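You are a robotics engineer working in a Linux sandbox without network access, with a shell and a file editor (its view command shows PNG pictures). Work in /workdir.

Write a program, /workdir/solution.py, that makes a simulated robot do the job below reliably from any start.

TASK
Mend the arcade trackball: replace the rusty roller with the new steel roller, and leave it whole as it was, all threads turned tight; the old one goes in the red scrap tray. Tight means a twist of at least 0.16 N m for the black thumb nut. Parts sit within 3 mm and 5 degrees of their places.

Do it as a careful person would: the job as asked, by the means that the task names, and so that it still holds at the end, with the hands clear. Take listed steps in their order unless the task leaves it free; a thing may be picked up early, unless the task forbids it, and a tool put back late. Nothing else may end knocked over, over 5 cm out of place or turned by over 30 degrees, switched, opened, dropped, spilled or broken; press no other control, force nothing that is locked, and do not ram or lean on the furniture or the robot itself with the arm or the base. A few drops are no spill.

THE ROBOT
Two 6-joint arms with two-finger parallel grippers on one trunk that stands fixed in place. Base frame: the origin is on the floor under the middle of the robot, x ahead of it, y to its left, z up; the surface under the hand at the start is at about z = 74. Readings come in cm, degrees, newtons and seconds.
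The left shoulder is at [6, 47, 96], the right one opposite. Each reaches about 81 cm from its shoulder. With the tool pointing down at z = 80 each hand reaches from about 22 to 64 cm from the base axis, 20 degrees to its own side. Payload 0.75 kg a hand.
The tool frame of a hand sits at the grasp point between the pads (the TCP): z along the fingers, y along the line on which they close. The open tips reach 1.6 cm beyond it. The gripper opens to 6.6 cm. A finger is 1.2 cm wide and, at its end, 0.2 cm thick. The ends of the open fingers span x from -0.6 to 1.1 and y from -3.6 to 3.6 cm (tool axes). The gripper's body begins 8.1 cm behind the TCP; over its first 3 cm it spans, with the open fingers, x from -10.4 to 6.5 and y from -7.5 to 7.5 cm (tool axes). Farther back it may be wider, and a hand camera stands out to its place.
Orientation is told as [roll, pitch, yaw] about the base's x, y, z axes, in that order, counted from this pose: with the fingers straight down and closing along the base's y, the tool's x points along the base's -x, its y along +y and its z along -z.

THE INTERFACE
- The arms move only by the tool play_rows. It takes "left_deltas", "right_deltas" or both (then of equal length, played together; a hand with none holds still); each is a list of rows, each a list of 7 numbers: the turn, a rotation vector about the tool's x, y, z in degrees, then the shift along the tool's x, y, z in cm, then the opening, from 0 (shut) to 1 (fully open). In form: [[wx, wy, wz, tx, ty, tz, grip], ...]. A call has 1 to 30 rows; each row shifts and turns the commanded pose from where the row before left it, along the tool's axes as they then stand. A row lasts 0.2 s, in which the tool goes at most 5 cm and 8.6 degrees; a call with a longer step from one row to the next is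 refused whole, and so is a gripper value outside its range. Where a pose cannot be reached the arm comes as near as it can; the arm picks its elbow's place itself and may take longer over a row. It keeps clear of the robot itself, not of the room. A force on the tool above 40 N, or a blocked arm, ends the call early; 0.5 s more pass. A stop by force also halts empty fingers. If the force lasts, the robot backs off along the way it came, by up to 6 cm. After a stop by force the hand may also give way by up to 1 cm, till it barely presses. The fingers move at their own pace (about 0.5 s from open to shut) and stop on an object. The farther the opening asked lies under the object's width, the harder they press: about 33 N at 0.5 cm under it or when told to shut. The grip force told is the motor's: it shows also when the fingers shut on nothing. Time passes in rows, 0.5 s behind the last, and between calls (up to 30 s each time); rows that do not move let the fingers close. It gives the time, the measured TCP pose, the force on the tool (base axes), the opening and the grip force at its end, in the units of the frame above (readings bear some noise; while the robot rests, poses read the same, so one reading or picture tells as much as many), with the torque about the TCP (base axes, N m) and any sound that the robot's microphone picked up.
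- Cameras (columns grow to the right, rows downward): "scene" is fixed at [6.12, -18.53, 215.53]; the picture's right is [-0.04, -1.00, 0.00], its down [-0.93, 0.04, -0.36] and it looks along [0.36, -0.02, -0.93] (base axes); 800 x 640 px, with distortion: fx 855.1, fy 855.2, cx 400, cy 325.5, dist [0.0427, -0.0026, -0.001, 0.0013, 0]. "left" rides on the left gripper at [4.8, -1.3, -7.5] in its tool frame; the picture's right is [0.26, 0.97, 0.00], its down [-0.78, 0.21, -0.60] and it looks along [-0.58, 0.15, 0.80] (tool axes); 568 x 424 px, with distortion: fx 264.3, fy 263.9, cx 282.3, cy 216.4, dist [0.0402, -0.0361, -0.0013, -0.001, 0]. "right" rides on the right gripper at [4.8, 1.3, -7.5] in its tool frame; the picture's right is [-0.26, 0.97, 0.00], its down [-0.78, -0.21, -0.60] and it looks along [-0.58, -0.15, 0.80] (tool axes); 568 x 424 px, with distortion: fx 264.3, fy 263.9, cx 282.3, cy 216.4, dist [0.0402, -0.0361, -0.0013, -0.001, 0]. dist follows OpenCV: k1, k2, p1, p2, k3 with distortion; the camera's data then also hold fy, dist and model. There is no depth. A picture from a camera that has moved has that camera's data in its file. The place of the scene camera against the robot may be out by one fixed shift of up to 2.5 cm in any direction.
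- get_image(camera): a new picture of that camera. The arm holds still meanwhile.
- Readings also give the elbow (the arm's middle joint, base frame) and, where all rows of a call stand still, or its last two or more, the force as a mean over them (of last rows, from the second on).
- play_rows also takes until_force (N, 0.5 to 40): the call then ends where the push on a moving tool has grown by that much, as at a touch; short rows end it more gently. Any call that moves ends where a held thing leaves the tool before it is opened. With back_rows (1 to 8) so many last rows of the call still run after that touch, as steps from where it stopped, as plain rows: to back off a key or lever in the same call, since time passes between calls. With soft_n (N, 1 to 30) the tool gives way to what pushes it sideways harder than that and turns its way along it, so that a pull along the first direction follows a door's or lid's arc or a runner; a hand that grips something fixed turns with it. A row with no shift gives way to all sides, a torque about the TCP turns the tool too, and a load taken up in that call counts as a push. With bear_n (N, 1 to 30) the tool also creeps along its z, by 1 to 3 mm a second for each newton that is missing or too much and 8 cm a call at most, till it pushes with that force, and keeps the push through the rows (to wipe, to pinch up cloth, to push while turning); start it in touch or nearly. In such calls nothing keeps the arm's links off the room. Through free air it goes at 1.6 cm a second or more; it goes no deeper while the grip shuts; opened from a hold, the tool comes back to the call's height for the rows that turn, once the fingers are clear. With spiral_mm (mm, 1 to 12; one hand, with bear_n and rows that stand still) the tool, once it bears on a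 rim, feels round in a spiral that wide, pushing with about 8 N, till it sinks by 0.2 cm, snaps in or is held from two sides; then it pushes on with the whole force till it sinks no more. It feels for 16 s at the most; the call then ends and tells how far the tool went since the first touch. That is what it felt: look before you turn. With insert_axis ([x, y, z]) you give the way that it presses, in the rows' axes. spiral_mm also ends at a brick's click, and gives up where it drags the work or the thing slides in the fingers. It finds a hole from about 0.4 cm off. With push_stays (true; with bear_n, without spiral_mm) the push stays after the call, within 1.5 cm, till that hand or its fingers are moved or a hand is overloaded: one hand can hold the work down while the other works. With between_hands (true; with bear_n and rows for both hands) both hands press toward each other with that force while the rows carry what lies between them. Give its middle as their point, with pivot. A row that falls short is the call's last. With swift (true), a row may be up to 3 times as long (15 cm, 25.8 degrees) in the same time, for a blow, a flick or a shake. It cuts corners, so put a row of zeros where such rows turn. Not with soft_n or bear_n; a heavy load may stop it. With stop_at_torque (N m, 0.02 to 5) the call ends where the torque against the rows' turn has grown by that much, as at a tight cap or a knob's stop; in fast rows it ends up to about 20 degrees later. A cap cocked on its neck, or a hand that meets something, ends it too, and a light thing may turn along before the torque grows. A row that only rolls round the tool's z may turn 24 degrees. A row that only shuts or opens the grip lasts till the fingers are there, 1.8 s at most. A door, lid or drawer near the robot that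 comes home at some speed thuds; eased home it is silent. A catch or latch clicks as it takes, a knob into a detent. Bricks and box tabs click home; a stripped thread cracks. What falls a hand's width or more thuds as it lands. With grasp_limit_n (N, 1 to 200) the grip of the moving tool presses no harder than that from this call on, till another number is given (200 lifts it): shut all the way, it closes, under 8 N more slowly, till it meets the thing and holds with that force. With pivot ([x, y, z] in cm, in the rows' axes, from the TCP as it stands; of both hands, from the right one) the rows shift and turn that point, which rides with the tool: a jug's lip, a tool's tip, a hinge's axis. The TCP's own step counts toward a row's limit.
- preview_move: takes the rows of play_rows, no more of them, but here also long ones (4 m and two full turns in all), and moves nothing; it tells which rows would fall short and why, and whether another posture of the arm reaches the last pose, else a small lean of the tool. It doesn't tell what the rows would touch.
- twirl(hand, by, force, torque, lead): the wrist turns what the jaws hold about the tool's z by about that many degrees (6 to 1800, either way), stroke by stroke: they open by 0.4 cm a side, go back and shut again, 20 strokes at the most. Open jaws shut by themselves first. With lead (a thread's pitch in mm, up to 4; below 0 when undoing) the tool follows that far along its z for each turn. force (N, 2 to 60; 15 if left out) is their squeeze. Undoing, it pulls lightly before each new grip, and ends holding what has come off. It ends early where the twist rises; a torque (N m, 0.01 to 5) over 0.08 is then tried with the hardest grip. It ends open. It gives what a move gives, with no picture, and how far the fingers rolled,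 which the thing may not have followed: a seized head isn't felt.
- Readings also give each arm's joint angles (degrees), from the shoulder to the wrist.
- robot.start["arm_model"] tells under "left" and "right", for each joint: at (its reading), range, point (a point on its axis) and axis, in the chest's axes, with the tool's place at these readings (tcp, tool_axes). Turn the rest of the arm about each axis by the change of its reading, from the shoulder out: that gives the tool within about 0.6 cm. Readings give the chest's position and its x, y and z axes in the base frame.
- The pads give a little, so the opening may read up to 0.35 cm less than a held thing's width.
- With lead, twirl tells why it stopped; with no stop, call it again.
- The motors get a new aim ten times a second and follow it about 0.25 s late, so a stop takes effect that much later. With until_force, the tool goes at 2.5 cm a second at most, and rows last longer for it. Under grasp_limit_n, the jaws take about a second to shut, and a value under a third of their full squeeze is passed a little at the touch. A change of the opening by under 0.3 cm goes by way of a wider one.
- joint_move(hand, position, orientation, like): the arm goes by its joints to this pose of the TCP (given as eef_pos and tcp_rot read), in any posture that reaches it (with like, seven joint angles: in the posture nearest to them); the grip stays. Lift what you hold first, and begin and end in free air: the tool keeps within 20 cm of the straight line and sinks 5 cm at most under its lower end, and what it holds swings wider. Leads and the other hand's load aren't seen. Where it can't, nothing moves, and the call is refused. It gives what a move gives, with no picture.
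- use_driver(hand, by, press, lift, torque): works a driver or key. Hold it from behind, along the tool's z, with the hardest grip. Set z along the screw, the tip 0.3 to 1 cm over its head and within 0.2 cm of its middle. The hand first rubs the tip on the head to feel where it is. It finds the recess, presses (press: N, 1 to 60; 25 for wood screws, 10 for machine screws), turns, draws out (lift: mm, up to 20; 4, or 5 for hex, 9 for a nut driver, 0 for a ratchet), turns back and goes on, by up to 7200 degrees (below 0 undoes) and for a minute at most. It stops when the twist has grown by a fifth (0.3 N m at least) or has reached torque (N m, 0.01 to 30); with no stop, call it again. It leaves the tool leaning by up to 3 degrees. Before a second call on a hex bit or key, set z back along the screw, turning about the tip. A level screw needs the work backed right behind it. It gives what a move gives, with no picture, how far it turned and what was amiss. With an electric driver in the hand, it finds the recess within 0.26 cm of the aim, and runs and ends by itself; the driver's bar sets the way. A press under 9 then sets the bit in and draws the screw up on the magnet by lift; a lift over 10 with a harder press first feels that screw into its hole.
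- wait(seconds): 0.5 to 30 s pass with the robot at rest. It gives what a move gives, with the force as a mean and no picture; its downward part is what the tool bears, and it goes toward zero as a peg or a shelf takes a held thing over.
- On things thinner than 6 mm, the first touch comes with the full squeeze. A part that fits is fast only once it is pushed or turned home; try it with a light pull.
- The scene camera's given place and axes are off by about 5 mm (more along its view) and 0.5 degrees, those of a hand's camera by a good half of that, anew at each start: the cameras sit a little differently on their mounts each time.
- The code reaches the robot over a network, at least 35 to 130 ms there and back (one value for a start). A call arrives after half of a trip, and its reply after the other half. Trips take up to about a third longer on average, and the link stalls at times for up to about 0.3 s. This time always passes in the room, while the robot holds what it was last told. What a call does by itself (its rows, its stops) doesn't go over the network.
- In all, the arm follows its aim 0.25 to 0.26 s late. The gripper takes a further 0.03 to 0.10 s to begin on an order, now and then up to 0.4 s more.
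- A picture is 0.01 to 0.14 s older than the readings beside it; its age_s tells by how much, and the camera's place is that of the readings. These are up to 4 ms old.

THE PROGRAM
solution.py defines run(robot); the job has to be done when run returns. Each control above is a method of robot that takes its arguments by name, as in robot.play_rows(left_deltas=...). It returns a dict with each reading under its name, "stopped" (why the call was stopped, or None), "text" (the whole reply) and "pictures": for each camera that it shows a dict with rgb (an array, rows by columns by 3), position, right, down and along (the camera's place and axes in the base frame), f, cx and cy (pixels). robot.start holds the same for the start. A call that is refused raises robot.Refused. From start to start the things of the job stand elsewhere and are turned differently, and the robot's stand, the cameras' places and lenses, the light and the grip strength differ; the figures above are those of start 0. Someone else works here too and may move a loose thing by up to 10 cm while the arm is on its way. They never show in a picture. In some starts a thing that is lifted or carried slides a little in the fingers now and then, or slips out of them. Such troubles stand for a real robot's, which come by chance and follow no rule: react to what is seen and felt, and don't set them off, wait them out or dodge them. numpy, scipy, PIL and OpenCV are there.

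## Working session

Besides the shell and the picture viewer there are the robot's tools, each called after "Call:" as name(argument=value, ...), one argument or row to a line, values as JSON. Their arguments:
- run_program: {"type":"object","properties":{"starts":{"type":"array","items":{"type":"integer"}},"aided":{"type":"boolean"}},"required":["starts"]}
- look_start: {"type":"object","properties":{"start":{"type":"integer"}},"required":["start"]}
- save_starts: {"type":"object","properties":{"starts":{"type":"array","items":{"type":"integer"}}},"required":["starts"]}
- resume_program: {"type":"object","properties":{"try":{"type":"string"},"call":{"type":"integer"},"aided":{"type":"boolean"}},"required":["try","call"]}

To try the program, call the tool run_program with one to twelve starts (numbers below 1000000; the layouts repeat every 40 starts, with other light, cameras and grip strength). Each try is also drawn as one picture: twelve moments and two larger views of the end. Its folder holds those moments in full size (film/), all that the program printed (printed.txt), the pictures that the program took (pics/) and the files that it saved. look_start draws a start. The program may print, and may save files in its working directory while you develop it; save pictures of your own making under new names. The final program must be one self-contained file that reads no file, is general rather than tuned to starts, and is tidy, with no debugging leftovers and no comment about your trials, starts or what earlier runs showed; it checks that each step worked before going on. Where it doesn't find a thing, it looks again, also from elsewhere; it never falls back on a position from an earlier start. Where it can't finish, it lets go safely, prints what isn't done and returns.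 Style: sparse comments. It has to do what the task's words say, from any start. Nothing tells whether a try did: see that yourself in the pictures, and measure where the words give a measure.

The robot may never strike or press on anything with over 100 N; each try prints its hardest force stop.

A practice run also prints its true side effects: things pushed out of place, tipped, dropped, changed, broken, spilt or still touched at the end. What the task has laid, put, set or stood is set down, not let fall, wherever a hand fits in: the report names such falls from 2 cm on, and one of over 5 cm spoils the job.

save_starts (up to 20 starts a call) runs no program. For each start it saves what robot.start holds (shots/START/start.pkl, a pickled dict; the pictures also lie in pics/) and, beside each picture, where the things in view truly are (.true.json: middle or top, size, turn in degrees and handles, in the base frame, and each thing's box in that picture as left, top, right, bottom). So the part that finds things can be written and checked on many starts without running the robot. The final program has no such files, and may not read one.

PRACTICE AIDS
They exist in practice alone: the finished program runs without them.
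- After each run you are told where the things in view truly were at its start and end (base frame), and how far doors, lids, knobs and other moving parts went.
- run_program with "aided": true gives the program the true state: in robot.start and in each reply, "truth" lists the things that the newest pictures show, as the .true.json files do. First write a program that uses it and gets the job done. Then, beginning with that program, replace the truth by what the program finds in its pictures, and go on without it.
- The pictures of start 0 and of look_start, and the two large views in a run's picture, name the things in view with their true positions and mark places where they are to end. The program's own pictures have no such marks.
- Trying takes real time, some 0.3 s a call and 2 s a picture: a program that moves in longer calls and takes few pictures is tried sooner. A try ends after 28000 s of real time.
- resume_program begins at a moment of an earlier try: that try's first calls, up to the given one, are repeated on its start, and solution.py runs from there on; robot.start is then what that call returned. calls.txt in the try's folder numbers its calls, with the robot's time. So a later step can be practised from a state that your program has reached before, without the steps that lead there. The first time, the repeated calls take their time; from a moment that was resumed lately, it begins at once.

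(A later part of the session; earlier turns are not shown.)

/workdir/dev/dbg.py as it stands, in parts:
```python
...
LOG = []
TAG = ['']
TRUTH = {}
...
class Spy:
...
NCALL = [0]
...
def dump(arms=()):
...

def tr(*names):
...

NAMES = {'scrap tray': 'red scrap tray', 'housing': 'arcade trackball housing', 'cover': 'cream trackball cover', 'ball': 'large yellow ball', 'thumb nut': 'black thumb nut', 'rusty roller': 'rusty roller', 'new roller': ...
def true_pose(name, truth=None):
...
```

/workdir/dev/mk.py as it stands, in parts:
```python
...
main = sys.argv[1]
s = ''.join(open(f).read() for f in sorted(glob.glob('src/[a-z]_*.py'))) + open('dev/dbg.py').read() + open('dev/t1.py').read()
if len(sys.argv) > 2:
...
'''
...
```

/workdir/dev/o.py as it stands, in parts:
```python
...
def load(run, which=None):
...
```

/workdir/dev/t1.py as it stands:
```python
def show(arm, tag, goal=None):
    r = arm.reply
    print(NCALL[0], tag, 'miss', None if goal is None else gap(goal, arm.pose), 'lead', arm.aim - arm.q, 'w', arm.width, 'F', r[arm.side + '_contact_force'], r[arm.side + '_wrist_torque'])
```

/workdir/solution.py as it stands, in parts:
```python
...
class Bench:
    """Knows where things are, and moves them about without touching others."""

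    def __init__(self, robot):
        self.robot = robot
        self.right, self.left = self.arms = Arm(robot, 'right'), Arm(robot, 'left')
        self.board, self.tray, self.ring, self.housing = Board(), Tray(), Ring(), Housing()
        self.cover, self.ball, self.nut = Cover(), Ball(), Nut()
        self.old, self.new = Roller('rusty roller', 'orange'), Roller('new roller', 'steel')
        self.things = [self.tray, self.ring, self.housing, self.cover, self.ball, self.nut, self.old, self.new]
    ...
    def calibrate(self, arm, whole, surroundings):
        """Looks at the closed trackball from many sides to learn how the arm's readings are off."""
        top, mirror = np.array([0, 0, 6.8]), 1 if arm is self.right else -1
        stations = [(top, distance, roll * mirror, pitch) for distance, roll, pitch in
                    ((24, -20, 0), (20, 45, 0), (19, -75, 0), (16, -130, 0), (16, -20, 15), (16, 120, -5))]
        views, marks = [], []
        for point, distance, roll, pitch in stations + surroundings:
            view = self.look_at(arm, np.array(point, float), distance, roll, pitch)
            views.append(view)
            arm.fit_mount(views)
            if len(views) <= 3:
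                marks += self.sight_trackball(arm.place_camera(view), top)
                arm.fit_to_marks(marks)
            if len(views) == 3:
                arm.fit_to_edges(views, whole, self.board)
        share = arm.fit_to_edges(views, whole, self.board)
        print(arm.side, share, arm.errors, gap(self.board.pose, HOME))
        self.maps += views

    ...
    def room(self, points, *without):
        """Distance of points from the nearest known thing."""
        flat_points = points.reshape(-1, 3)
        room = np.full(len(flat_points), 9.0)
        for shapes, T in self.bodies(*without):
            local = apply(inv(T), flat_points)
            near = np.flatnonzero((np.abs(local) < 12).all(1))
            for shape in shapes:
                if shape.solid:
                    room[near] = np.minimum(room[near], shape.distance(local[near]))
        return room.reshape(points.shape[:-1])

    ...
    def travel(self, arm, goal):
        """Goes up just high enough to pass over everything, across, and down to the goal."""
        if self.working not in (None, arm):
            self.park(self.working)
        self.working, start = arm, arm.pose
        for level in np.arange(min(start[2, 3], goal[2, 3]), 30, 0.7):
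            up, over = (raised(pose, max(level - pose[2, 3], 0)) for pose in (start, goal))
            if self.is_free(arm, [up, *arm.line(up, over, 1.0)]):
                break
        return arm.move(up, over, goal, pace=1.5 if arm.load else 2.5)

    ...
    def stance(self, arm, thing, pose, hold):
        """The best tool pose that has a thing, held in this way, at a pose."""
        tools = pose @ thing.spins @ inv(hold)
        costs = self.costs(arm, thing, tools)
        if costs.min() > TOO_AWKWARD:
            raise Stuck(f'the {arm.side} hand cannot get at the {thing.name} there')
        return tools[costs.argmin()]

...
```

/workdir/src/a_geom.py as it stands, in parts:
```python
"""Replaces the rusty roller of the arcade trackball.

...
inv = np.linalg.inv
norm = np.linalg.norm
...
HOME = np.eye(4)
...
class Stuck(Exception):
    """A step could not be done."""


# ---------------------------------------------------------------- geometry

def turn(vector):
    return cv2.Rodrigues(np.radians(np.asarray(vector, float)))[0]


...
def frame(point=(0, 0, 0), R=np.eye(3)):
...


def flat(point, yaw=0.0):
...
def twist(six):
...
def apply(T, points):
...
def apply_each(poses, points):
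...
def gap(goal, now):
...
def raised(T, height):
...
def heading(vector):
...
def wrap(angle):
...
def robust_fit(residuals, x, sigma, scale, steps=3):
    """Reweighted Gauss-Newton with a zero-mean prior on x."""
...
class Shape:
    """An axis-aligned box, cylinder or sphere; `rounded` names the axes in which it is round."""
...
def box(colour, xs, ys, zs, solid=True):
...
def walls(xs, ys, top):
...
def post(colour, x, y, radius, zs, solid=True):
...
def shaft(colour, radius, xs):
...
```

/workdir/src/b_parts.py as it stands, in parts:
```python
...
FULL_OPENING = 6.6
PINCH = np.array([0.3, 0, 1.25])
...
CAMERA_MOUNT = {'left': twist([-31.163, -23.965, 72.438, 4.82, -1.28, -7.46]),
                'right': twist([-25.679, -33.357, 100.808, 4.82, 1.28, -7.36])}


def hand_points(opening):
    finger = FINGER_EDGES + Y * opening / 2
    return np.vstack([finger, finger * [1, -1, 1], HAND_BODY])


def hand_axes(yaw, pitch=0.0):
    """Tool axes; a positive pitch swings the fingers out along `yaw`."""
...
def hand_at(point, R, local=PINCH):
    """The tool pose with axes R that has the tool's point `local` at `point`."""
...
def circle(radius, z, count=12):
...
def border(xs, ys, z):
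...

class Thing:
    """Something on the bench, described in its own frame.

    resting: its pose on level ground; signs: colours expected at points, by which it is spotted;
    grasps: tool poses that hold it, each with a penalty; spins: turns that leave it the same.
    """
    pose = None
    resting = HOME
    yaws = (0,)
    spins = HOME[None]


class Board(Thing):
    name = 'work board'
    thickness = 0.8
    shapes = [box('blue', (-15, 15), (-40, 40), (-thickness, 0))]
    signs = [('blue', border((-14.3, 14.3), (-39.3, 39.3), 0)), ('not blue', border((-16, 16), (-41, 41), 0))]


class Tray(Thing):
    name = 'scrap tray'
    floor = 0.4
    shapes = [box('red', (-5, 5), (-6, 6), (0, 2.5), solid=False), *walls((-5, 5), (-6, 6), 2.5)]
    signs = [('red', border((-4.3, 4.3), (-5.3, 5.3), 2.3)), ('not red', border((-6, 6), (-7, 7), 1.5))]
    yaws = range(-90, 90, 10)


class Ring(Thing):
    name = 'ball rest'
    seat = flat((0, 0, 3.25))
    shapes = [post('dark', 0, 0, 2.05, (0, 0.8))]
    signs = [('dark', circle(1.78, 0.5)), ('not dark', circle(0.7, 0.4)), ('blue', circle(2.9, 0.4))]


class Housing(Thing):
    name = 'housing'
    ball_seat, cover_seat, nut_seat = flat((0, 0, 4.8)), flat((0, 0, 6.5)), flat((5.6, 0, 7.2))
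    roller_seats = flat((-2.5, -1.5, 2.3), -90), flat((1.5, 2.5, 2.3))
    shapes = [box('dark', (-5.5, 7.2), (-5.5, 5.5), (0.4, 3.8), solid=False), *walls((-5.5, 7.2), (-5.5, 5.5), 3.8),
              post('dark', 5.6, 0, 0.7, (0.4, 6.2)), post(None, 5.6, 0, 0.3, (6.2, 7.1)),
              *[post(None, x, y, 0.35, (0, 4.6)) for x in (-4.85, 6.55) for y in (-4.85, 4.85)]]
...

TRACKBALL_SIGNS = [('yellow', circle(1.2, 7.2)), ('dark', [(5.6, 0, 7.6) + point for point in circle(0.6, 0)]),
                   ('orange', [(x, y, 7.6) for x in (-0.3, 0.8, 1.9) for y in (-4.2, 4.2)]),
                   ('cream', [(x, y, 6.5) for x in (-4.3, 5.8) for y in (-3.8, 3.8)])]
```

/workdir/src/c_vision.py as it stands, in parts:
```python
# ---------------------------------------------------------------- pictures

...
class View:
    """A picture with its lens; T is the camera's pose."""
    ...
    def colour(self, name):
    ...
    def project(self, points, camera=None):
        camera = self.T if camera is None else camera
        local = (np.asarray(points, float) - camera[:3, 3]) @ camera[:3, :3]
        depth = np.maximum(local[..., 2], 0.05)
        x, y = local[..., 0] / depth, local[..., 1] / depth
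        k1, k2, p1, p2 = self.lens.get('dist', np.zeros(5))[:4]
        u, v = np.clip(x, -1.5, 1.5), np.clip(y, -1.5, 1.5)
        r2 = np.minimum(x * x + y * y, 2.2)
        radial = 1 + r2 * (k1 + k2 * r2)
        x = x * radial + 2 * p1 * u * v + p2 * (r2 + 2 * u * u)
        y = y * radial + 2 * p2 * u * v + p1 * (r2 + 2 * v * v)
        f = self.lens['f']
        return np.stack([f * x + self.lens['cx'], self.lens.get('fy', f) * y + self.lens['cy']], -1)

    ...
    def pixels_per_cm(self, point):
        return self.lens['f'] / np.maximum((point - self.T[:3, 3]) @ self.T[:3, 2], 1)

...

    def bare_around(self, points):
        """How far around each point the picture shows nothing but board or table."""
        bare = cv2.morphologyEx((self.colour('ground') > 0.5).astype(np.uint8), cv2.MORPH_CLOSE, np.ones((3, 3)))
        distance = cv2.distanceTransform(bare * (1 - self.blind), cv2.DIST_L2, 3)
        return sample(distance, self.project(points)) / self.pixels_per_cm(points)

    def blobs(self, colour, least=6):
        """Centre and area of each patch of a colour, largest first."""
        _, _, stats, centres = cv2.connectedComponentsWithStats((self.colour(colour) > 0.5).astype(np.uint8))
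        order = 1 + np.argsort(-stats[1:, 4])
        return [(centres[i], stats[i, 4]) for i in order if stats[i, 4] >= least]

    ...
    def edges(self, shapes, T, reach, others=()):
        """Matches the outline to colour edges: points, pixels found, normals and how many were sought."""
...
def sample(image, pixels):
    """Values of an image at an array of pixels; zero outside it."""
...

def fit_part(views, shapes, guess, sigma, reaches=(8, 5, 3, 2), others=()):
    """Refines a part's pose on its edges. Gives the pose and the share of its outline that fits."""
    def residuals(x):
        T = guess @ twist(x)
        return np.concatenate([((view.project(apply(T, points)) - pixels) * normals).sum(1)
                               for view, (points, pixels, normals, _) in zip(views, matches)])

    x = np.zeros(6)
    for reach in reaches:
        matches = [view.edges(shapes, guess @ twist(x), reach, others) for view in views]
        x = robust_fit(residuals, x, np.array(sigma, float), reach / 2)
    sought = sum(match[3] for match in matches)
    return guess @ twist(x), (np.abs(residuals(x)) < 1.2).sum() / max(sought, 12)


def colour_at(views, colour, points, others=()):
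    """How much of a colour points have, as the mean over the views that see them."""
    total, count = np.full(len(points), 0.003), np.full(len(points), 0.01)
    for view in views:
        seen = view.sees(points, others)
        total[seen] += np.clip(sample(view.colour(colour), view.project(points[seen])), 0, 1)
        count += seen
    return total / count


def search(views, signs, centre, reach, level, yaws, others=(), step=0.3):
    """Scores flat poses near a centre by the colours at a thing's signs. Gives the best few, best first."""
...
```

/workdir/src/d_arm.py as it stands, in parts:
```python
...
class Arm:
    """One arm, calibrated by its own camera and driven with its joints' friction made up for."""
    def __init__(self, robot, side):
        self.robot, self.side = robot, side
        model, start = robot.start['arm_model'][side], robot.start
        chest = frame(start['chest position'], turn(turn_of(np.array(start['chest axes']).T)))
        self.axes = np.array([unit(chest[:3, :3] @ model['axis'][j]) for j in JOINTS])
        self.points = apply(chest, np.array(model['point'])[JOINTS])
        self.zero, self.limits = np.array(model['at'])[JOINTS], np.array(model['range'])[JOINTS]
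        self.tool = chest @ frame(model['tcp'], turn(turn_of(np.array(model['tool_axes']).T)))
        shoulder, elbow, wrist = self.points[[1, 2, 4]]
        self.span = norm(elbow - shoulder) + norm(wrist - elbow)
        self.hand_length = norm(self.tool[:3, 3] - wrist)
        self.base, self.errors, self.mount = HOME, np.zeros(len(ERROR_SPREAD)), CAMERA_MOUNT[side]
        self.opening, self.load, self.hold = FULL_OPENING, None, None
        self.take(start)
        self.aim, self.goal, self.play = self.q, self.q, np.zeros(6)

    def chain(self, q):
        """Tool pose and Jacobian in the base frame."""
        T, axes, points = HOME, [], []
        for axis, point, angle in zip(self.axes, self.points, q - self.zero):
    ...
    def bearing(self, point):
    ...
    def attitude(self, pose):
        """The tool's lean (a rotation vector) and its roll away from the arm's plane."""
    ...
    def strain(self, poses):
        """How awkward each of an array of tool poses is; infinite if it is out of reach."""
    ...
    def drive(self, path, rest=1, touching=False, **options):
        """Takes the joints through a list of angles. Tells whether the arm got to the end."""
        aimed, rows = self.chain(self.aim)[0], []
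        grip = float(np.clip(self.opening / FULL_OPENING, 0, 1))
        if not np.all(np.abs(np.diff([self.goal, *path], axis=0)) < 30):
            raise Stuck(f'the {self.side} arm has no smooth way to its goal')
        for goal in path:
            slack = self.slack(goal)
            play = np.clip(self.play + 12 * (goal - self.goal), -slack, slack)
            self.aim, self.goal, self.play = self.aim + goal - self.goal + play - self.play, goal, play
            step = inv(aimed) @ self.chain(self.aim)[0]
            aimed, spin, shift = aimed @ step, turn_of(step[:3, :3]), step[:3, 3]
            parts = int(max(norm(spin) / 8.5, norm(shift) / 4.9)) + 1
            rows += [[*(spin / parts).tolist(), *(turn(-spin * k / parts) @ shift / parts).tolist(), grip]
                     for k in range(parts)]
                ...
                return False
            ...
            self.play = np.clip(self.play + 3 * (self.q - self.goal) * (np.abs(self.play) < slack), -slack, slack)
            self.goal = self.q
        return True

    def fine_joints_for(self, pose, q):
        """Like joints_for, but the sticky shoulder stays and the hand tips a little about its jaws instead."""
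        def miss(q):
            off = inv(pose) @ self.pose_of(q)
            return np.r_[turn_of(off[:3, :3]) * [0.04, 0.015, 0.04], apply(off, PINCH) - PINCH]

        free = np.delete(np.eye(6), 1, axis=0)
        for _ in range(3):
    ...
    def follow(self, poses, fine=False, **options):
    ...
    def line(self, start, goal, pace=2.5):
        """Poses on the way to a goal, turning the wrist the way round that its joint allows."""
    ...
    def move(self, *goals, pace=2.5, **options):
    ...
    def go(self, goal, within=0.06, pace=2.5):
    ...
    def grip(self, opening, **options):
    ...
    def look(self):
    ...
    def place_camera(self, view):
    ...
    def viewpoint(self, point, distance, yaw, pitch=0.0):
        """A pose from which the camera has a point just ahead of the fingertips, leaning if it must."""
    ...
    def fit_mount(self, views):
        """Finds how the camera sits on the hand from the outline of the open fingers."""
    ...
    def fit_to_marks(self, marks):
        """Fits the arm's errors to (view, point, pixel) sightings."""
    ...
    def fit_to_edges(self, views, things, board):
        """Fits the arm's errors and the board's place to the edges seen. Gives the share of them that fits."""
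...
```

View /workdir/pics/m.png

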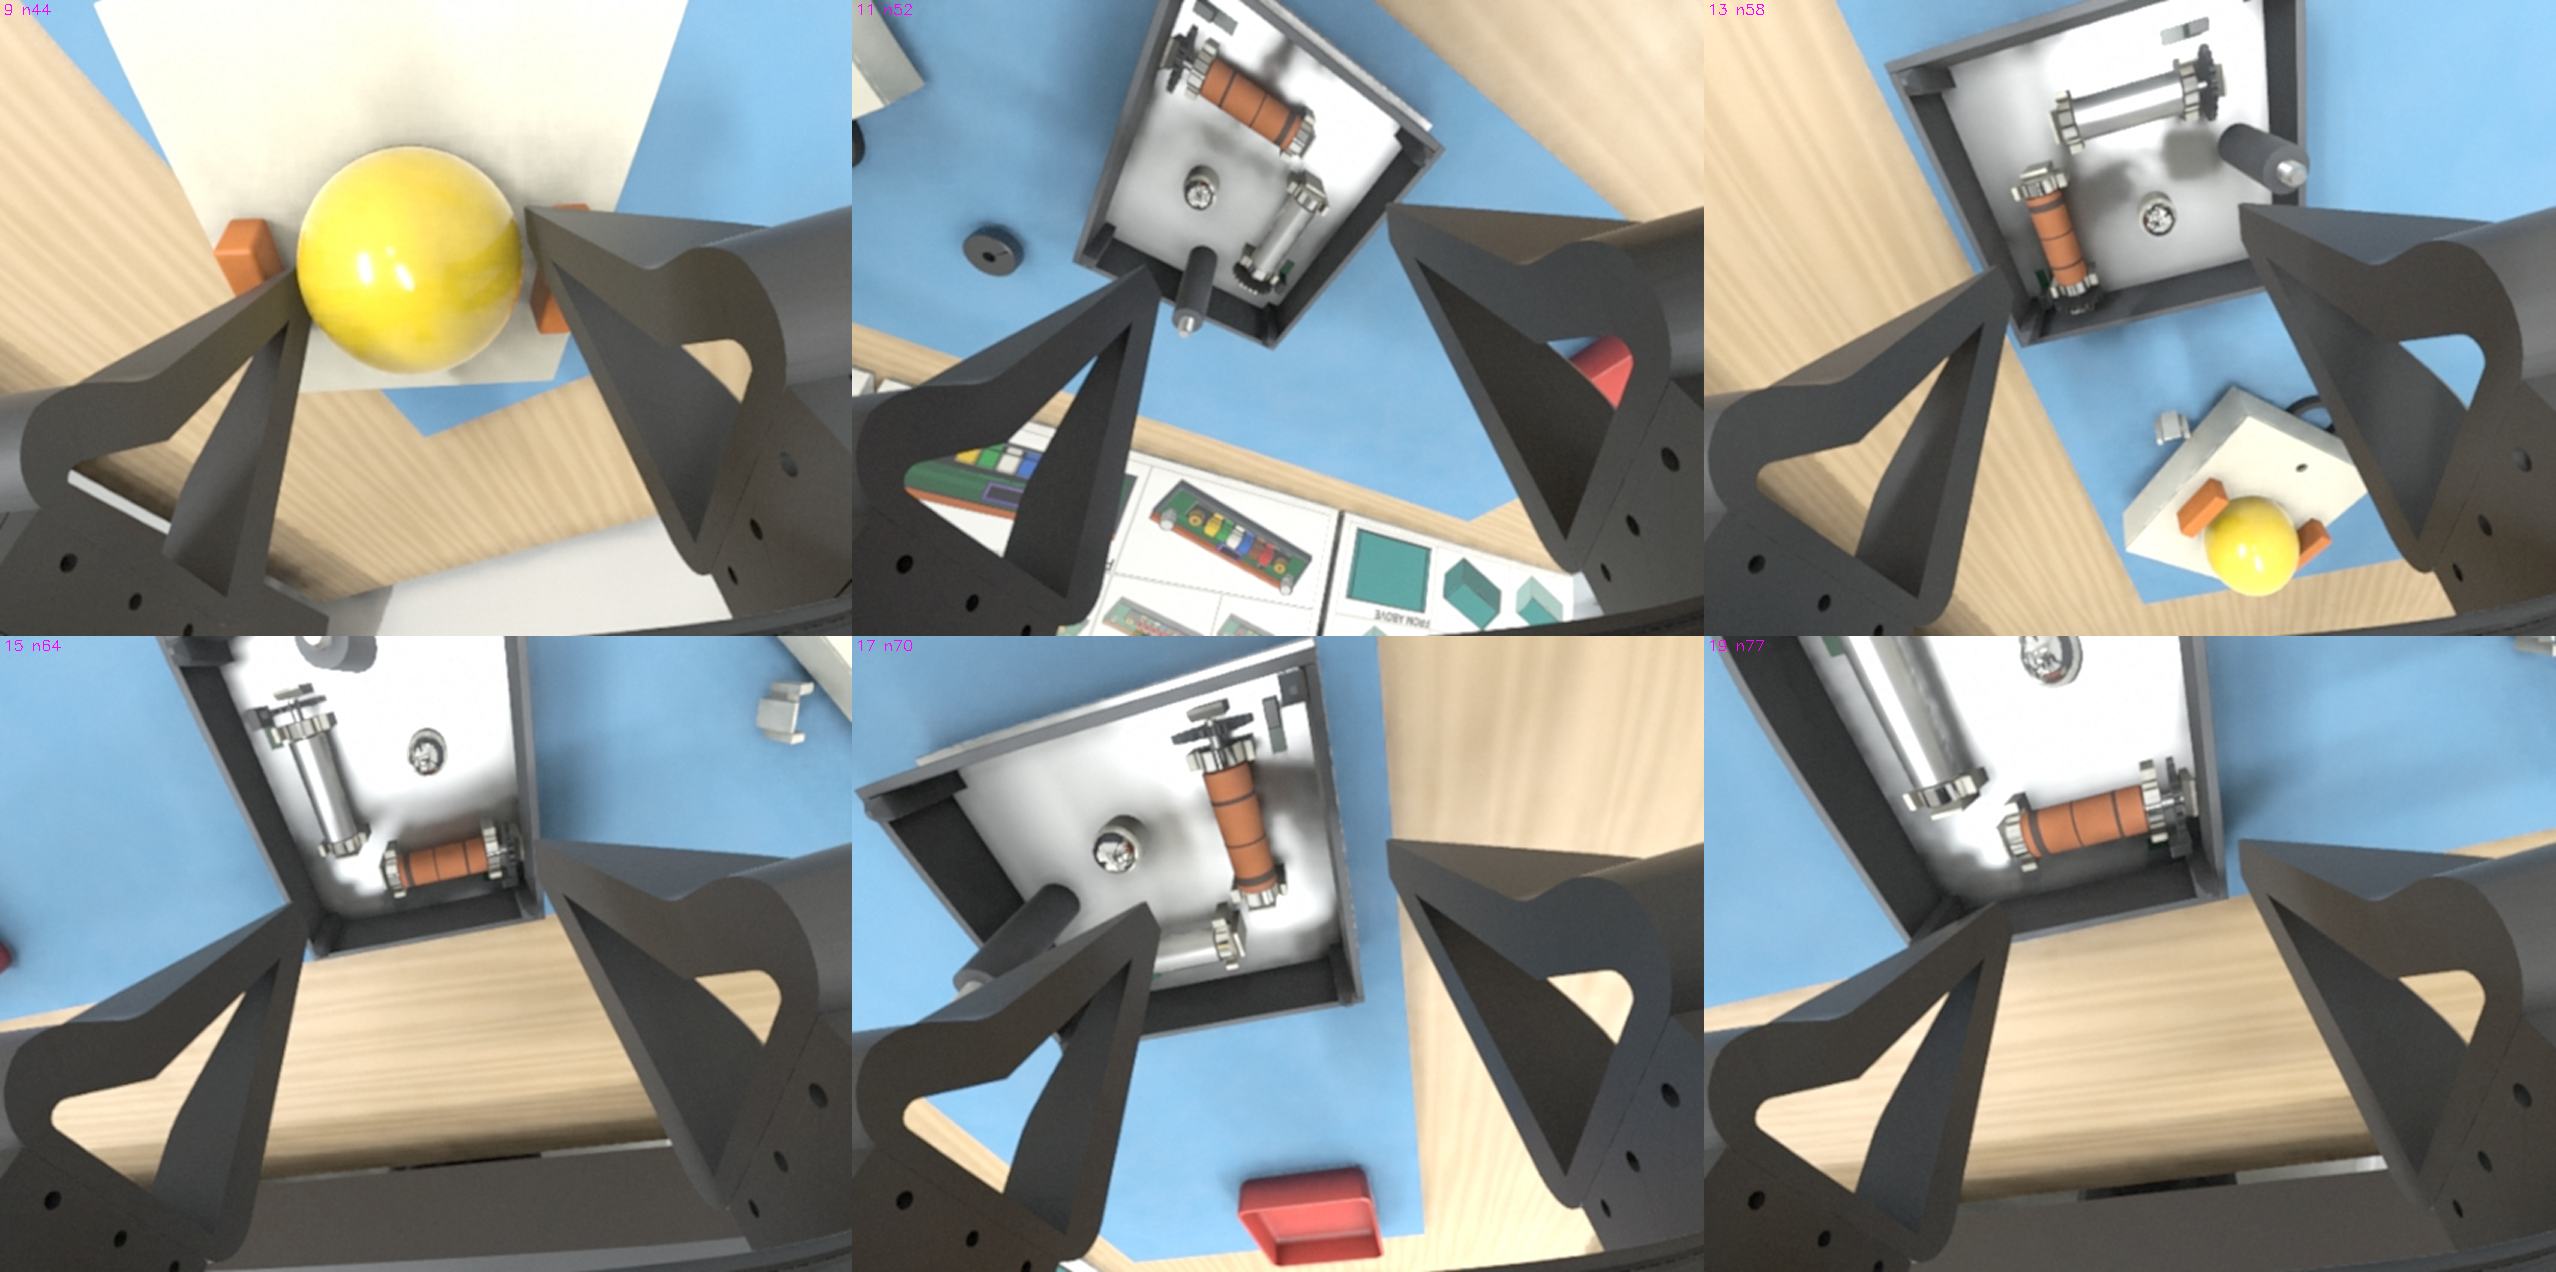

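```bash
cd /workdir && cut -c1-400 runs/027_start37/printed.txt | tail -8; tail -12 runs/027_start37/calls.txt | cut -c1-200; grep -h '  !' runs/0*/printed.txt | sed 's/[0-9.]\+/N/g' | sort | uniq -c | sort -rn | cut -c1-260 | head -14
```

```text
right 0.8489208633093526 [ 0.15  0.02 -0.61 -0.22 -0.38 -2.63 -0.05  0.19 -0.22 -0.65  1.93 -0.1  -0.25  0.02 -0.02 -0.04 -0.02 -0.01] [-0.   -0.   -0.02  7.54 -0.02  0.  ]
left 0.9180938198064036 [ 0.12  0.15  0.21 -1.25 -3.07 -2.91  0.07  0.   -0.55 -1.38  1.89  0.31  0.07 -0.1   0.02 -0.06  0.01  0.03] [-0.   -0.   -0.07  7.53  0.    0.  ]
[np.float64(1.4887634634677556), np.float64(1.8005585877151946)]
(array([ 0.02, -0.2 ,  0.  ]), np.float64(-51.51853853871779)) [  -0.   -175.     -0.      0.39    0.      1.02]
73 at miss [ 0.12  0.11 -0.11  0.01 -0.08 -0.1 ] lead [ 0.07  0.3   0.98  0.18 -0.97 -0.37] w 2.19 F [1.3, -0.9, 2.0] [-0.11, 0.02, -0.01]
1.29
new roller [35.0, -0.7, 77.6] y6.0 t7
  ! 78 ['stopped in row 8 (right hand): the held thing left the tool; the commanded pose is now the measured one']
70 128.5 s play_rows
71 129.5 s play_rows
72 129.5 s get_image
73 131.1 s play_rows
74 132.2 s play_rows
75 134.0 s play_rows
76 134.9 s play_rows
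77 134.9 s get_image
78 137.1 s play_rows
79 138.1 s play_rows
80 138.1 s get_image
81 138.2 s get_image
     91   ! N ['stops so far: N, the hardest at N N']
     29   ! N ['hardest press of base, trunk or arm so far: N N']
     23   ! N ['right hand out of reach, approached as far as the arm can: row N (row N: joint N at its end (N is at the shoulder); short by N cm and N degrees)']
     23   ! N ['right hand out of reach, approached as far as the arm can: row N (row N: joint N at its end (N is at the shoulder); short by N cm and N degrees)', 'hardest press of base, trunk or arm so far: N N']
      8   ! N ['the right upper arm leant on something, up to N N', 'hardest press of base, trunk or arm so far: N N', 'stopped in row N (right hand): the arm was blocked (upper arm on something outside); the commanded pose is now the measured one']
      8   ! N ["right hand out of reach, approached as far as the arm can: row N (row N: the arm would meet the robot's body; short by N cm and N degrees)"]
      7   ! N ['the right upper arm leant on something, up to N N', 'hardest press of base, trunk or arm so far: N N']
      5   ! N ['hardest press of base, trunk or arm so far: N N', 'stopped in row N (right hand): the force on the tool passed its limit at N N (the readings are from after the stop); the commanded pose is now the measured one']
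      4   ! N ['stops so far: N, the hardest at N N', 'stopped in row N (right hand): the force on the tool passed its limit at N N (the readings are from after the stop); the commanded pose is now the measured one']
      4   ! N ['right hand out of reach, approached as far as the arm can: row N (row N: joint N, N at its end (N is at the shoulder); short by N cm and N degrees)']
      2   ! N ['fingers rolled: -N', 'strokes: N']
      1   ! N ['the right upper arm leant on something, up to N N', 'hardest press of base, trunk or arm so far: N N', 'stopped in row N (right hand): the force on the tool passed its limit at N N (the readings are from after the stop); the commanded pose is n
      1   ! N ['the right forearm leant on something, up to N N', 'hardest press of base, trunk or arm so far: N N']
      1   ! N ['stopped in row N (right hand): the held thing left the tool; the commanded pose is now the measured one']
```

```bash
cd /workdir && cp -r src /tmp/src_old && python3 - <<'E'
import re
def sub(f, a, b, n=1):
    s=open(f).read(); assert s.count(a)>=1, (f,a); open(f,'w').write(s.replace(a,b) if n==0 else s.replace(a,b,n))
A,B,C,D='src/a_geom.py','src/b_parts.py','src/c_vision.py','src/d_arm.py'
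sub(A,'''    """A step could not be done."""
''','''    """A step could not be done."""


class Mishap(Stuck):
    """A step went wrong in a way that another try may mend."""
''')
s=open(B).read()
s=s[:s.index('class Thing:')]+'''class Thing:
    """Something on the bench, described in its own frame.

    resting: its pose on level ground; deck: the height at which it bears other things;
    signs: colours expected at points, by which it is spotted; freedom: how it can be displaced;
    grasps: tool poses that hold it, each with a penalty; spins: turns that leave it the same.
    """
    pose = deck = None
    resting = HOME
    freedom = SLIDING
    yaws = (0,)
    spins = HOME[None]

    def surface(self, spacing=1.0):
        return np.vstack([shape.surface(spacing) for shape in self.shapes])

    def distance_from(self, pose):
        """How far it sticks out of the space that it would fill at a pose."""
        return max(shape.distance(apply(inv(pose) @ self.pose, shape.surface())).max() for shape in self.shapes)


class Board(Thing):
    name = 'work board'
    thickness = 0.8
    shapes = [box('blue', (-15, 15), (-40, 40), (-thickness, 0))]
    signs = [('blue', border((-14.3, 14.3), (-39.3, 39.3), 0)), ('not blue', border((-16, 16), (-41, 41), 0))]
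    yaws = range(-90, 90)


class Tray(Thing):
    name = 'scrap tray'
    deck = 0.4
    shapes = [box('red', (-5, 5), (-6, 6), (0, 2.5), solid=False), *walls((-5, 5), (-6, 6), 2.5)]
    signs = [('red', border((-4.3, 4.3), (-5.3, 5.3), 2.3)), ('not red', border((-6, 6), (-7, 7), 1.5))]
    yaws = range(-90, 90, 10)


class Ring(Thing):
    name = 'ball rest'
    seat = flat((0, 0, 3.25))
    shapes = [post('dark', 0, 0, 2.05, (0, 0.8))]
    signs = [('dark', circle(1.78, 0.5)), ('not dark', circle(0.7, 0.4)), ('blue', circle(2.9, 0.4))]


class Housing(Thing):
    name = 'housing'
    deck = 0.4
    ball_seat, cover_seat = flat((0, 0, 4.8)), flat((0, 0, 6.5))
    roller_seats = flat((-2.5, -1.5, 2.3), -90), flat((1.5, 2.5, 2.3))
    forks = [box(None, *apply(seat, [(x - 0.2, -1.1, -1.9), (x + 0.2, 1.1, 0.7)]).T)
             for seat in roller_seats for x in (-2.25, 2.25)]
    shapes = [box('dark', (-5.5, 7.2), (-5.5, 5.5), (0.4, 3.8), solid=False), *walls((-5.5, 7.2), (-5.5, 5.5), 3.8),
              post('dark', 5.6, 0, 0.7, (0.4, 6.2)), post(None, 5.6, 0, 0.3, (6.2, 7.1)), *forks,
              post(None, 1.75, -1.75, 0.7, (0.4, 3)),
              *[post(None, x, y, 0.35, (0, 4.6)) for x in (-4.85, 6.55) for y in (-4.85, 4.85)]]
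    signs = [('dark', border((-5.35, 7.05), (-5.35, 5.35), 3.3)), ('dark', [(5.6, 0, 5)]),
             ('not dark', border((-6.5, 8.2), (-6.5, 6.5), 3.3))]
    yaws = range(0, 360, 4)


class Cover(Thing):
    name = 'cover'
    deck, freedom = 0, TUMBLING
    nut_seat = flat((5.6, 0, 0.7))
    bars = [box('orange', (-0.95, 2.55), (3.75 * side, 4.65 * side), (0, 1.48)) for side in (-1, 1)]
    shapes = [box('cream', (-5.5, 7.2), (-5.5, 5.5), (-2.7, 0)), *bars]
    signs = [*[('orange', [(x, y, 3.8) for x in (-0.6, 0.8, 2.2)]) for y in (-4.2, 4.2)],
             ('cream', border((-5, 6.7), (-5, 5), 2.7)), ('not cream', circle(1.9, 2.7))]
    resting = flat((0, 0, 2.7))
    yaws = range(0, 360, 4)
    width, opening = 0.9, 2.4
    grasps = [(hand_at((0.8, y, 0.65), hand_axes(yaw, pitch)), 0)
              for y in (-4.2, 4.2) for yaw in (0, 180) for pitch in range(-30, 31, 2)]


class Ball(Thing):
    name = 'ball'
    freedom = TUMBLING
    shapes = [Shape('yellow', (0, 0, 0), [2.86] * 3, 'xyz')]
    signs = [('yellow', circle(2.3, 2.86)), ('not yellow', circle(4, 2.86))]
    resting = flat((0, 0, 2.86))
    width, opening = 5.6, FULL_OPENING
    grasps = [(hand_at((0, 0, 0), hand_axes(0, pitch), PINCH - Z * 0.3), 0) for pitch in range(0, 45, 2)]
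    spins = spins(Z, range(0, 360, 10))


class Nut(Thing):
    name = 'thumb nut'
    freedom = TUMBLING
    shapes = [post('dark', 0, 0, 1.27, (-0.7, 0.7))]
    signs = [('dark', circle(0.9, 0.9)), ('not dark', circle(2.5, 0.9))] * 2
    resting = flat((0, 0, 0.7))
    width, opening = 2.45, 3.6
    grasps = [(hand_at((0, 0, 0.1), hand_axes(0, pitch)), 0) for pitch in range(0, 37)]
    spins = spins(Z, range(0, 360, 4))


class Roller(Thing):
    """Its x axis points to the toothed wheel, which the hand's camera should face."""
    freedom = TUMBLING
    resting = frame((0, 0, 0.88), turn(Y * -5.2))
    yaws = range(0, 360, 8)
    width, opening = 1.3, 2.2
    grasps = [(hand_at((x, 0, 0), hand_axes(yaw, pitch), PINCH - Z * deeper), 8 * abs(x) - 10 * deeper + 8 - yaw / 30)
              for x in (-1, -0.5, 0, 0.5, 1) for yaw in (0, 180) for pitch in range(-35, 36, 5) for deeper in (0, 0.2)]
    spins = spins(X, range(-36, 37, 3))

    def __init__(self, name, colour):
        self.name = name
        self.shapes = [shaft(colour, 0.66, (-2, 2)), shaft('steel', 0.5, (-2.5, -2)), shaft(None, 0.5, (2, 2.5)),
                       shaft('dark', 1.1, (2.82, 3.02))]
        self.signs = [*[(colour, [(x * side, 0, 1) for x in np.linspace(0, 1.8, 5)]) for side in (-1, 1)],
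                      *[('dark', [(2.92, y * side, 1.2) for y in (0.55, 0.8)]) for side in (-1, 1)],
                      ('not ' + colour, [(x, y, 0.8) for x in (-1, 0, 1, 2, 3.8) for y in (-1.5, 1.5)] + [(4, 0, 0.8)]),
                      ('not dark', [(x, y, 0.8) for x in (1, 2, 3.8) for y in (-1.7, 1.7)] + [(4.2, 0, 0.8)])]


'''+s[s.index('TRACKBALL_SIGNS'):]
s=s.replace('''

def hand_points(''','''
# How far a fit may turn a thing about x, y, z and shift it along them.
SLIDING = (0.01, 0.01, 3, 0.5, 0.5, 0.001)
TUMBLING = (3, 3, 6, 0.5, 0.5, 0.3)
PINCHED = (0.5, 5, 0.5, 0.4, 0.08, 0.2)


def hand_points(''').replace("-7.36])}\n\n#","-7.36])}\n#")
open(B,'w').write(s)
s=open(C).read()
i,j=s.index('    def bare_around'),s.index('    def blobs')
s=s[:i]+s[j:]
i,j=s.index('def fit_part'),s.index('def colour_at')
s=s[:i]+'''def fit_part(views, shapes, guess, freedom, others=(), reaches=(12, 8, 5, 3, 2), pivot=None):
    """Refines a part's pose on its edges. Gives the pose and the share of its outline that fits."""
    def moved(x):
        return pivot @ twist(x) @ local

    def residuals(x):
        T = moved(x)
        return np.concatenate([((view.project(apply(T, points)) - pixels) * normals).sum(1)
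                               for view, (points, pixels, normals, _) in zip(views, matches)])

    pivot = frame(guess[:3, 3]) if pivot is None else pivot
    x, local = np.zeros(6), inv(pivot) @ guess
    for reach in reaches:
        matches = [view.edges(shapes, moved(x), reach, others) for view in views]
        x = robust_fit(residuals, x, np.array(freedom, float), reach / 2)
    sought = sum(match[3] for match in matches)
    return moved(x), (np.abs(residuals(x)) < 1.2).sum() / max(sought, 20)


'''+s[j:]+'''
class Chart:
    """A map of the ground on which pictures have shown that no unknown thing stands."""
    cell, extent = 0.15, 45

    def __init__(self, ground):
        ticks = np.arange(-self.extent, self.extent, self.cell)
        self.points = np.stack(np.broadcast_arrays(ticks, ticks[:, None], 0), -1)
        self.points[..., 2] = ground(self.points) + 1
        self.bare = np.zeros(self.points.shape[:2], bool)
        self.mark(False)

    def mark(self, bare):
        self.bare[~self.bare] = bare
        inner, outer = (cv2.distanceTransform(mask.astype(np.uint8), cv2.DIST_L2, 5) for mask in (self.bare, ~self.bare))
        self.distance = (inner - outer) * self.cell

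    def add_view(self, view):
        points = self.points[~self.bare]
        ground = cv2.erode((view.colour('ground') > 0.5) * (1 - view.blind), np.ones((3, 3), np.uint8))
        self.mark((sample(ground, view.project(points)) > 0) & (view.pixels_per_cm(points) > 7))

    def add_thing(self, thing):
        points = apply(inv(thing.pose), self.points[~self.bare])
        self.mark(np.any([shape.distance(points) < 0.25 for shape in thing.shapes], axis=0))

    def room(self, points):
        return sample(self.distance, (points[..., :2] + self.extent) / self.cell)

'''
s=s.replace("        return self.lens['f'] / np.maximum((point - self.T[:3, 3]) @ self.T[:3, 2], 1)","        return self.lens['f'] / norm(point - self.T[:3, 3], axis=-1)")
s=s.replace("""        return np.stack([f * x""","""        return np.stack([f * x""")
open(C,'w').write(s)
sub(D,'''        """Takes the joints through a list of angles. Tells whether the arm got to the end."""''','''        """Takes the joints through a list of angles."""''')
sub(D,'''                self.aim, self.goal, self.play = self.q, self.q, np.zeros(6)
                return False
''','''                self.aim, self.goal, self.play = self.q, self.q, np.zeros(6)
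                self.check_load()
                raise Mishap(f"the {self.side} arm stopped short: {self.reply['stopped'] or 'out of reach'}")
            self.check_load()
''')
sub(D,'''            self.goal = self.q
        return True
''','''            self.goal = self.q

    def check_load(self):
        thing = self.load
        if thing:
            thing.pose = self.pose @ self.hold
            if self.width < thing.width - 0.6 or 'left the tool' in str(self.reply['stopped']):
                self.load = None
                raise Mishap(f'the {thing.name} slipped out of the fingers')
''')
E
cat > src/e_bench.py <<'E'

# ---------------------------------------------------------------- the bench

CLUTTER_HEIGHT = 2.2
TOO_AWKWARD = 130
GOOD_FIT = 0.25


class Bench:
    """Knows where things are, and moves them about without touching others."""

    def __init__(self, robot):
        self.robot = robot
        self.right, self.left = self.arms = Arm(robot, 'right'), Arm(robot, 'left')
        self.board, self.tray, self.ring, self.housing = Board(), Tray(), Ring(), Housing()
        self.cover, self.ball, self.nut = Cover(), Ball(), Nut()
        self.old, self.new = Roller('rusty roller', 'orange'), Roller('new roller', 'steel')
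        self.sound = Roller('sound roller', 'steel')
        self.things = [self.tray, self.ring, self.housing, self.cover, self.ball, self.nut, self.old, self.new, self.sound]
        self.assembly = [self.housing]
        self.working = self.scene_camera = self.chart = None

    def bodies(self, *without):
        return [(thing.shapes, thing.pose) for thing in self.things if thing.pose is not None and thing not in without]

    def ground(self, points):
        inside = (np.abs(apply(inv(self.board.pose), points)[..., :2]) < self.board.shapes[0].half[:2]).all(-1)
        return np.where(inside, 0, -self.board.thickness)

    def level(self, points, *without):
        """Height of the ground under points, or of the deck of a thing that stands there."""
        level = self.ground(points)
        for thing in self.things:
            if thing.deck is not None and thing.pose is not None and thing not in without:
                outer = thing.shapes[0]
                over = (np.abs(apply(inv(thing.pose), points) - outer.centre) < outer.half)[..., :2].all(-1)
                level = np.where(over, np.maximum(level, thing.pose[2, 3] + thing.deck), level)
        return level

    def note(self, thing, pose):
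        """Records where a thing is; assembled parts shift together."""
        shift = pose @ inv(thing.pose)
        for other in self.assembly if thing in self.assembly else [thing]:
            other.pose = shift @ other.pose

    def mount(self, thing, host, seat):
        thing.pose = host.pose @ seat
        self.assembly.append(thing)

    def unmount(self, thing):
        self.assembly = [part for part in self.assembly if part is not thing]

    def nearest(self, point):
        return min(self.arms, key=lambda arm: (arm.load is None, norm(point - arm.shoulder)))

    # ---- getting to know the place

    def scene(self):
        for arm in self.arms:
            if not arm.load:
                self.park(arm)
        view = View(self.robot.get_image(camera='scene')['pictures']['scene'])
        if self.scene_camera is not None:
            view.T = self.scene_camera
        return view

    def survey(self):
        for _ in range(3):
            view = self.scene()
            table = lambda _: TABLE_HEIGHT + Board.thickness
            score, pose = search([view], TRACKBALL_SIGNS, (45, 0), 45, table, range(0, 360, 6), step=0.4)[0]
            if score > 0.2:
                break
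        else:
            raise Stuck('the trackball is not in view')
        pose = fit_part([view], Cover.shapes, pose @ Housing.cover_seat, SLIDING, reaches=(5, 3, 2))[0]
        self.right.base = self.left.base = Housing.cover_seat @ inv(pose)
        self.scene_camera = view.T = self.right.base @ view.T
        self.housing.pose = HOME
        self.mount(self.ball, self.housing, Housing.ball_seat)
        self.mount(self.cover, self.housing, Housing.cover_seat)
        self.mount(self.nut, self.cover, Cover.nut_seat)
        pose = search([view], Board.signs, (0, 0), 30, lambda _: 0, Board.yaws, step=0.5)[0][1]
        self.board.pose = fit_part([view], Board.shapes, pose, SLIDING, self.bodies(), (8, 5, 3, 2))[0]
        views = [view]
        views += self.calibrate(self.right, [((3, -14, 0), 27, 50, 0), ((8, -24, 0), 27, -20, -15), ((-8, -12, 0), 26, -20, -10)])
        views += self.calibrate(self.left, [((5, 14, 0), 25, -40, 0), ((3, 28, 0), 27, 20, -15), ((-8, 12, 0), 24, 20, -10)])
        self.chart = Chart(self.ground)
        for view in views:
            self.chart.add_view(view)
        self.chart.add_thing(self.housing)
        for thing in (self.tray, self.ring, self.new):
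            self.find(thing, [pose for _, pose in self.spot(thing, views, (0, 0), 42)])

    def calibrate(self, arm, surroundings):
        """Looks at the closed trackball from many sides to learn how the arm's readings are off."""
        top, mirror = np.array([0, 0, 6.8]), 1 if arm is self.right else -1
        stations = [(top, distance, roll * mirror, pitch) for distance, roll, pitch in
                    ((24, -20, 0), (20, 45, 0), (19, -75, 0), (16, -130, 0), (16, -20, 15), (16, 120, -5))]
        views, marks = [], []
        for point, distance, roll, pitch in stations + surroundings:
            view = self.look_at(arm, np.array(point, float), distance, roll, pitch)
            views.append(view)
            arm.fit_mount(views)
            if len(views) <= 3:
                marks += self.sight_trackball(arm.place_camera(view), top)
                arm.fit_to_marks(marks)
            if len(views) == 3:
                arm.fit_to_edges(views, self.assembly, self.board)
        if arm.fit_to_edges(views, self.assembly, self.board) < 0.5:
            raise Stuck(f'the pictures of the {arm.side} hand do not agree with its readings')
        return views

    def sight_trackball(self, view, top):
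        expected, scale = view.project(top), view.pixels_per_cm(top)
        area = np.pi * (2.3 * scale) ** 2
        balls = [c for c, a in view.blobs('yellow') if 0.3 * area < a < 2.5 * area and norm(c - expected) < 130]
        marks = [(view, top, pixel) for pixel in balls[:1]]
        for bar in Cover.bars * len(marks):
            point = apply(self.cover.pose, bar.centre)
            near = view.project(point) + balls[0] - expected
            marks += [(view, point, c) for c, _ in view.blobs('orange', area / 10) if norm(c - near) < 2.5 * scale][:1]
        return marks

    # ---- finding things

    def spot(self, thing, views, centre, reach):
        """Places where a thing seems to lie, with their scores."""
        found = search(views, thing.signs, centre, reach, lambda points: self.level(points, thing), thing.yaws,
                       self.bodies(thing))
        return [(score, pose @ thing.resting) for score, pose in found if score > 0.08]

    def track(self, thing, views):
        """Corrects a thing's pose by a little. Tells whether it was seen there."""
        pose, share = fit_part(views, thing.shapes, thing.pose, SLIDING, self.bodies())
        if share > GOOD_FIT:
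            self.note(thing, pose)
        return share > GOOD_FIT

    def inspect(self, thing, guess):
        """Looks for a thing from three sides near a guessed pose. Gives the views if it is found."""
        for _ in range(2):
            point, arm = guess[:3, 3], self.nearest(guess[:3, 3])
            distance = 13 + thing.shapes[0].half.max()
            views = [self.look_at(arm, point, distance, roll) for roll in (70, 0, -70)]
            for view in views:
                self.chart.add_view(view)
            fits = [(score, *fit_part(views, thing.shapes, pose, thing.freedom, self.bodies()))
                    for score, pose in [(0.7, guess), *self.spot(thing, views, point, 12)]]
            _, guess, share = max(fits, key=lambda fit: fit[0] * fit[2] ** 2)
            if share < GOOD_FIT:
                break
            if norm(guess[:3, 3] - point) < 3:
                thing.pose = guess if thing.pose is None else thing.pose
                self.note(thing, guess)
                self.chart.add_thing(thing)
                return views
        return None

    def find(self, thing, guesses=None):
        """Gets a thing's exact pose, searching ever more widely if it is not where it should be."""
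        def leads():
            yield from [thing.pose] if guesses is None else guesses
            centre = (HOME if thing.pose is None else thing.pose)[:3, 3] * [1, 1, 0]
            for spread in (9, 25):
                views = [self.scene()]
                for point in (centre + [x * 8, y * spread, 0] for y in (1, 0, -1) for x in (-1, 1)):
                    views.append(self.look_at(self.nearest(point), point, 26, 0, -10))
                yield from (pose for _, pose in self.spot(thing, views, centre, 2 * spread))

        for guess in leads():
            views = self.inspect(thing, guess)
            if views:
                return views
        raise Stuck(f'the {thing.name} was not found')

    # ---- moving about

    def room(self, points, *without):
        """Distance of points from the nearest known thing."""
        flat_points = points.reshape(-1, 3)
        room = np.full(len(flat_points), 9.0)
        for shapes, T in self.bodies(*without):
            local = apply(inv(T), flat_points)
            near = np.flatnonzero((np.abs(local - shapes[0].centre) < shapes[0].half.max() + 4).all(1))
            for shape in shapes:
                if shape.solid:
                    room[near] = np.minimum(room[near], shape.distance(local[near]))
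        return room.reshape(points.shape[:-1])

    def is_free(self, arm, poses, margin=1.2):
        points = hand_points(max(arm.width, arm.opening))
        if arm.load:
            points = np.r_[points, apply(arm.hold, arm.load.surface())]
        points = apply_each(poses, points)
        return min(self.room(points, arm.load).min(), points[..., 2].min() - CLUTTER_HEIGHT) > margin

    def park(self, arm):
        goal = frame(arm.shoulder + arm.base[:3, :3] @ [20, -0.15 * arm.points[1][1], 7], arm.base[:3, :3] @ hand_axes(0))
        if arm is self.working:
            self.travel(arm, goal)
            self.working = None
        else:
            arm.move(goal)

    def travel(self, arm, goal):
        """Goes up just high enough to pass over everything, across, and down to the goal."""
        if self.working not in (None, arm):
            self.park(self.working)
        self.working, start = arm, arm.pose
        for level in np.arange(min(start[2, 3], goal[2, 3]), 32, 0.7):
            up, over = (raised(pose, max(level - pose[2, 3], 0)) for pose in (start, goal))
            if self.is_free(arm, [up, *arm.line(up, over, 1.0)]):
                break
        arm.move(up, over, goal, pace=1.2 if arm.load else 2.5)

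    def look_at(self, arm, point, distance=16, roll=0, pitch=0):
        arm.opening = 0 if arm.load else FULL_OPENING
        for farther in range(20):
            pose = arm.viewpoint(point, distance + farther, arm.bearing(point) + roll, pitch)
            if self.is_free(arm, pose, 1.5):
                break
        self.travel(arm, pose)
        return arm.look()

    # ---- choosing how to hold things and where to put them

    def costs(self, arm, thing, tools):
        """How awkward and how cramped each of an array of tool poses is."""
        costs = arm.strain(tools)
        possible = costs < TOO_AWKWARD
        points = apply_each(tools[possible], hand_points(thing.opening))
        height = points[..., 2] - self.ground(points)
        room = np.min([self.room(points, thing), height + 0.15,
                       np.maximum(self.chart.room(points), height - CLUTTER_HEIGHT)], axis=0)
        costs[possible] += 150 * np.maximum(0.35 - room.min(-1, initial=9), 0)
        return costs

    def stance(self, arm, thing, pose, hold):
        """The best tool pose that has a thing, held in this way, at a pose."""
        tools = pose @ thing.spins @ inv(hold)
        costs = self.costs(arm, thing, tools)
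        if costs.min() > TOO_AWKWARD + 20:
            raise Mishap(f'the {arm.side} hand cannot get at the {thing.name} there')
        return tools[costs.argmin()]

    def grasp_costs(self, thing, pose):
        """The cost of each arm (rows) holding a thing at a pose by each of its grasps (columns)."""
        grasps, penalties = (np.array(column, float) for column in zip(*thing.grasps))
        tools = pose @ thing.spins[:, None] @ grasps
        return np.array([self.costs(arm, thing, tools).min(0) for arm in self.arms]) + penalties / 2

    def choose(self, thing, *costs):
        """The arm and the hold that suit all these grasp costs best."""
        total = np.where(np.max(costs, axis=0) < TOO_AWKWARD, sum(costs), np.inf)
        if np.isinf(total.min()):
            raise Stuck(f'neither hand can take the {thing.name} where it has to go')
        arm, grasp = np.unravel_index(total.argmin(), total.shape)
        return self.arms[arm], inv(thing.grasps[grasp][0])

    def free_spot(self, thing, near, yaw, arms):
        """A resting pose close to a point, in easy reach of the arms, with room for fingers all round."""
        spots = np.array(list(itertools.product(range(-40, 41), range(-40, 41), [0.0])))
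        spots[:, 2] = self.ground(spots)
        outline = apply(flat((0, 0, 0), yaw), thing.surface(2)) * [1, 1, 0] + Z * 0.5
        reach = np.array([norm((spots - arm.shoulder)[:, :2], axis=1) for arm in arms])
        off_board = (spots[:, 2] < 0) * 3 * norm(outline, axis=1).max()
        costs = norm(spots - near, axis=1) + 5 * np.maximum(np.abs(reach - 43) - 13, 0).max(0) + off_board
        for spot in spots[np.argsort(costs)]:
            if self.chart.room(spot + outline).min() > 2 and self.room(spot + outline, thing).min() > 3.5 \
                    and (self.level(spot + outline + 1.5 * np.sign(outline), thing) == spot[2]).all():
                return flat(spot, yaw) @ thing.resting
        raise Stuck(f'there is no free place for the {thing.name}')

    # ---- handling

    def reach_for(self, arm, thing, hold, guide=None):
        """Brings the open fingers round a thing, checking on the way where it (or its guide) is."""
        guide = guide or thing
        grasp = inv(thing.pose) @ self.stance(arm, thing, thing.pose, hold)
        arm.opening = FULL_OPENING
        self.travel(arm, thing.pose @ grasp @ frame(Z * -5))
        for depth in (-1.8, 0):
            if not self.track(guide, [arm.look()]):
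                raise Mishap(f'the {guide.name} is not where it was')
            arm.grip(thing.opening)
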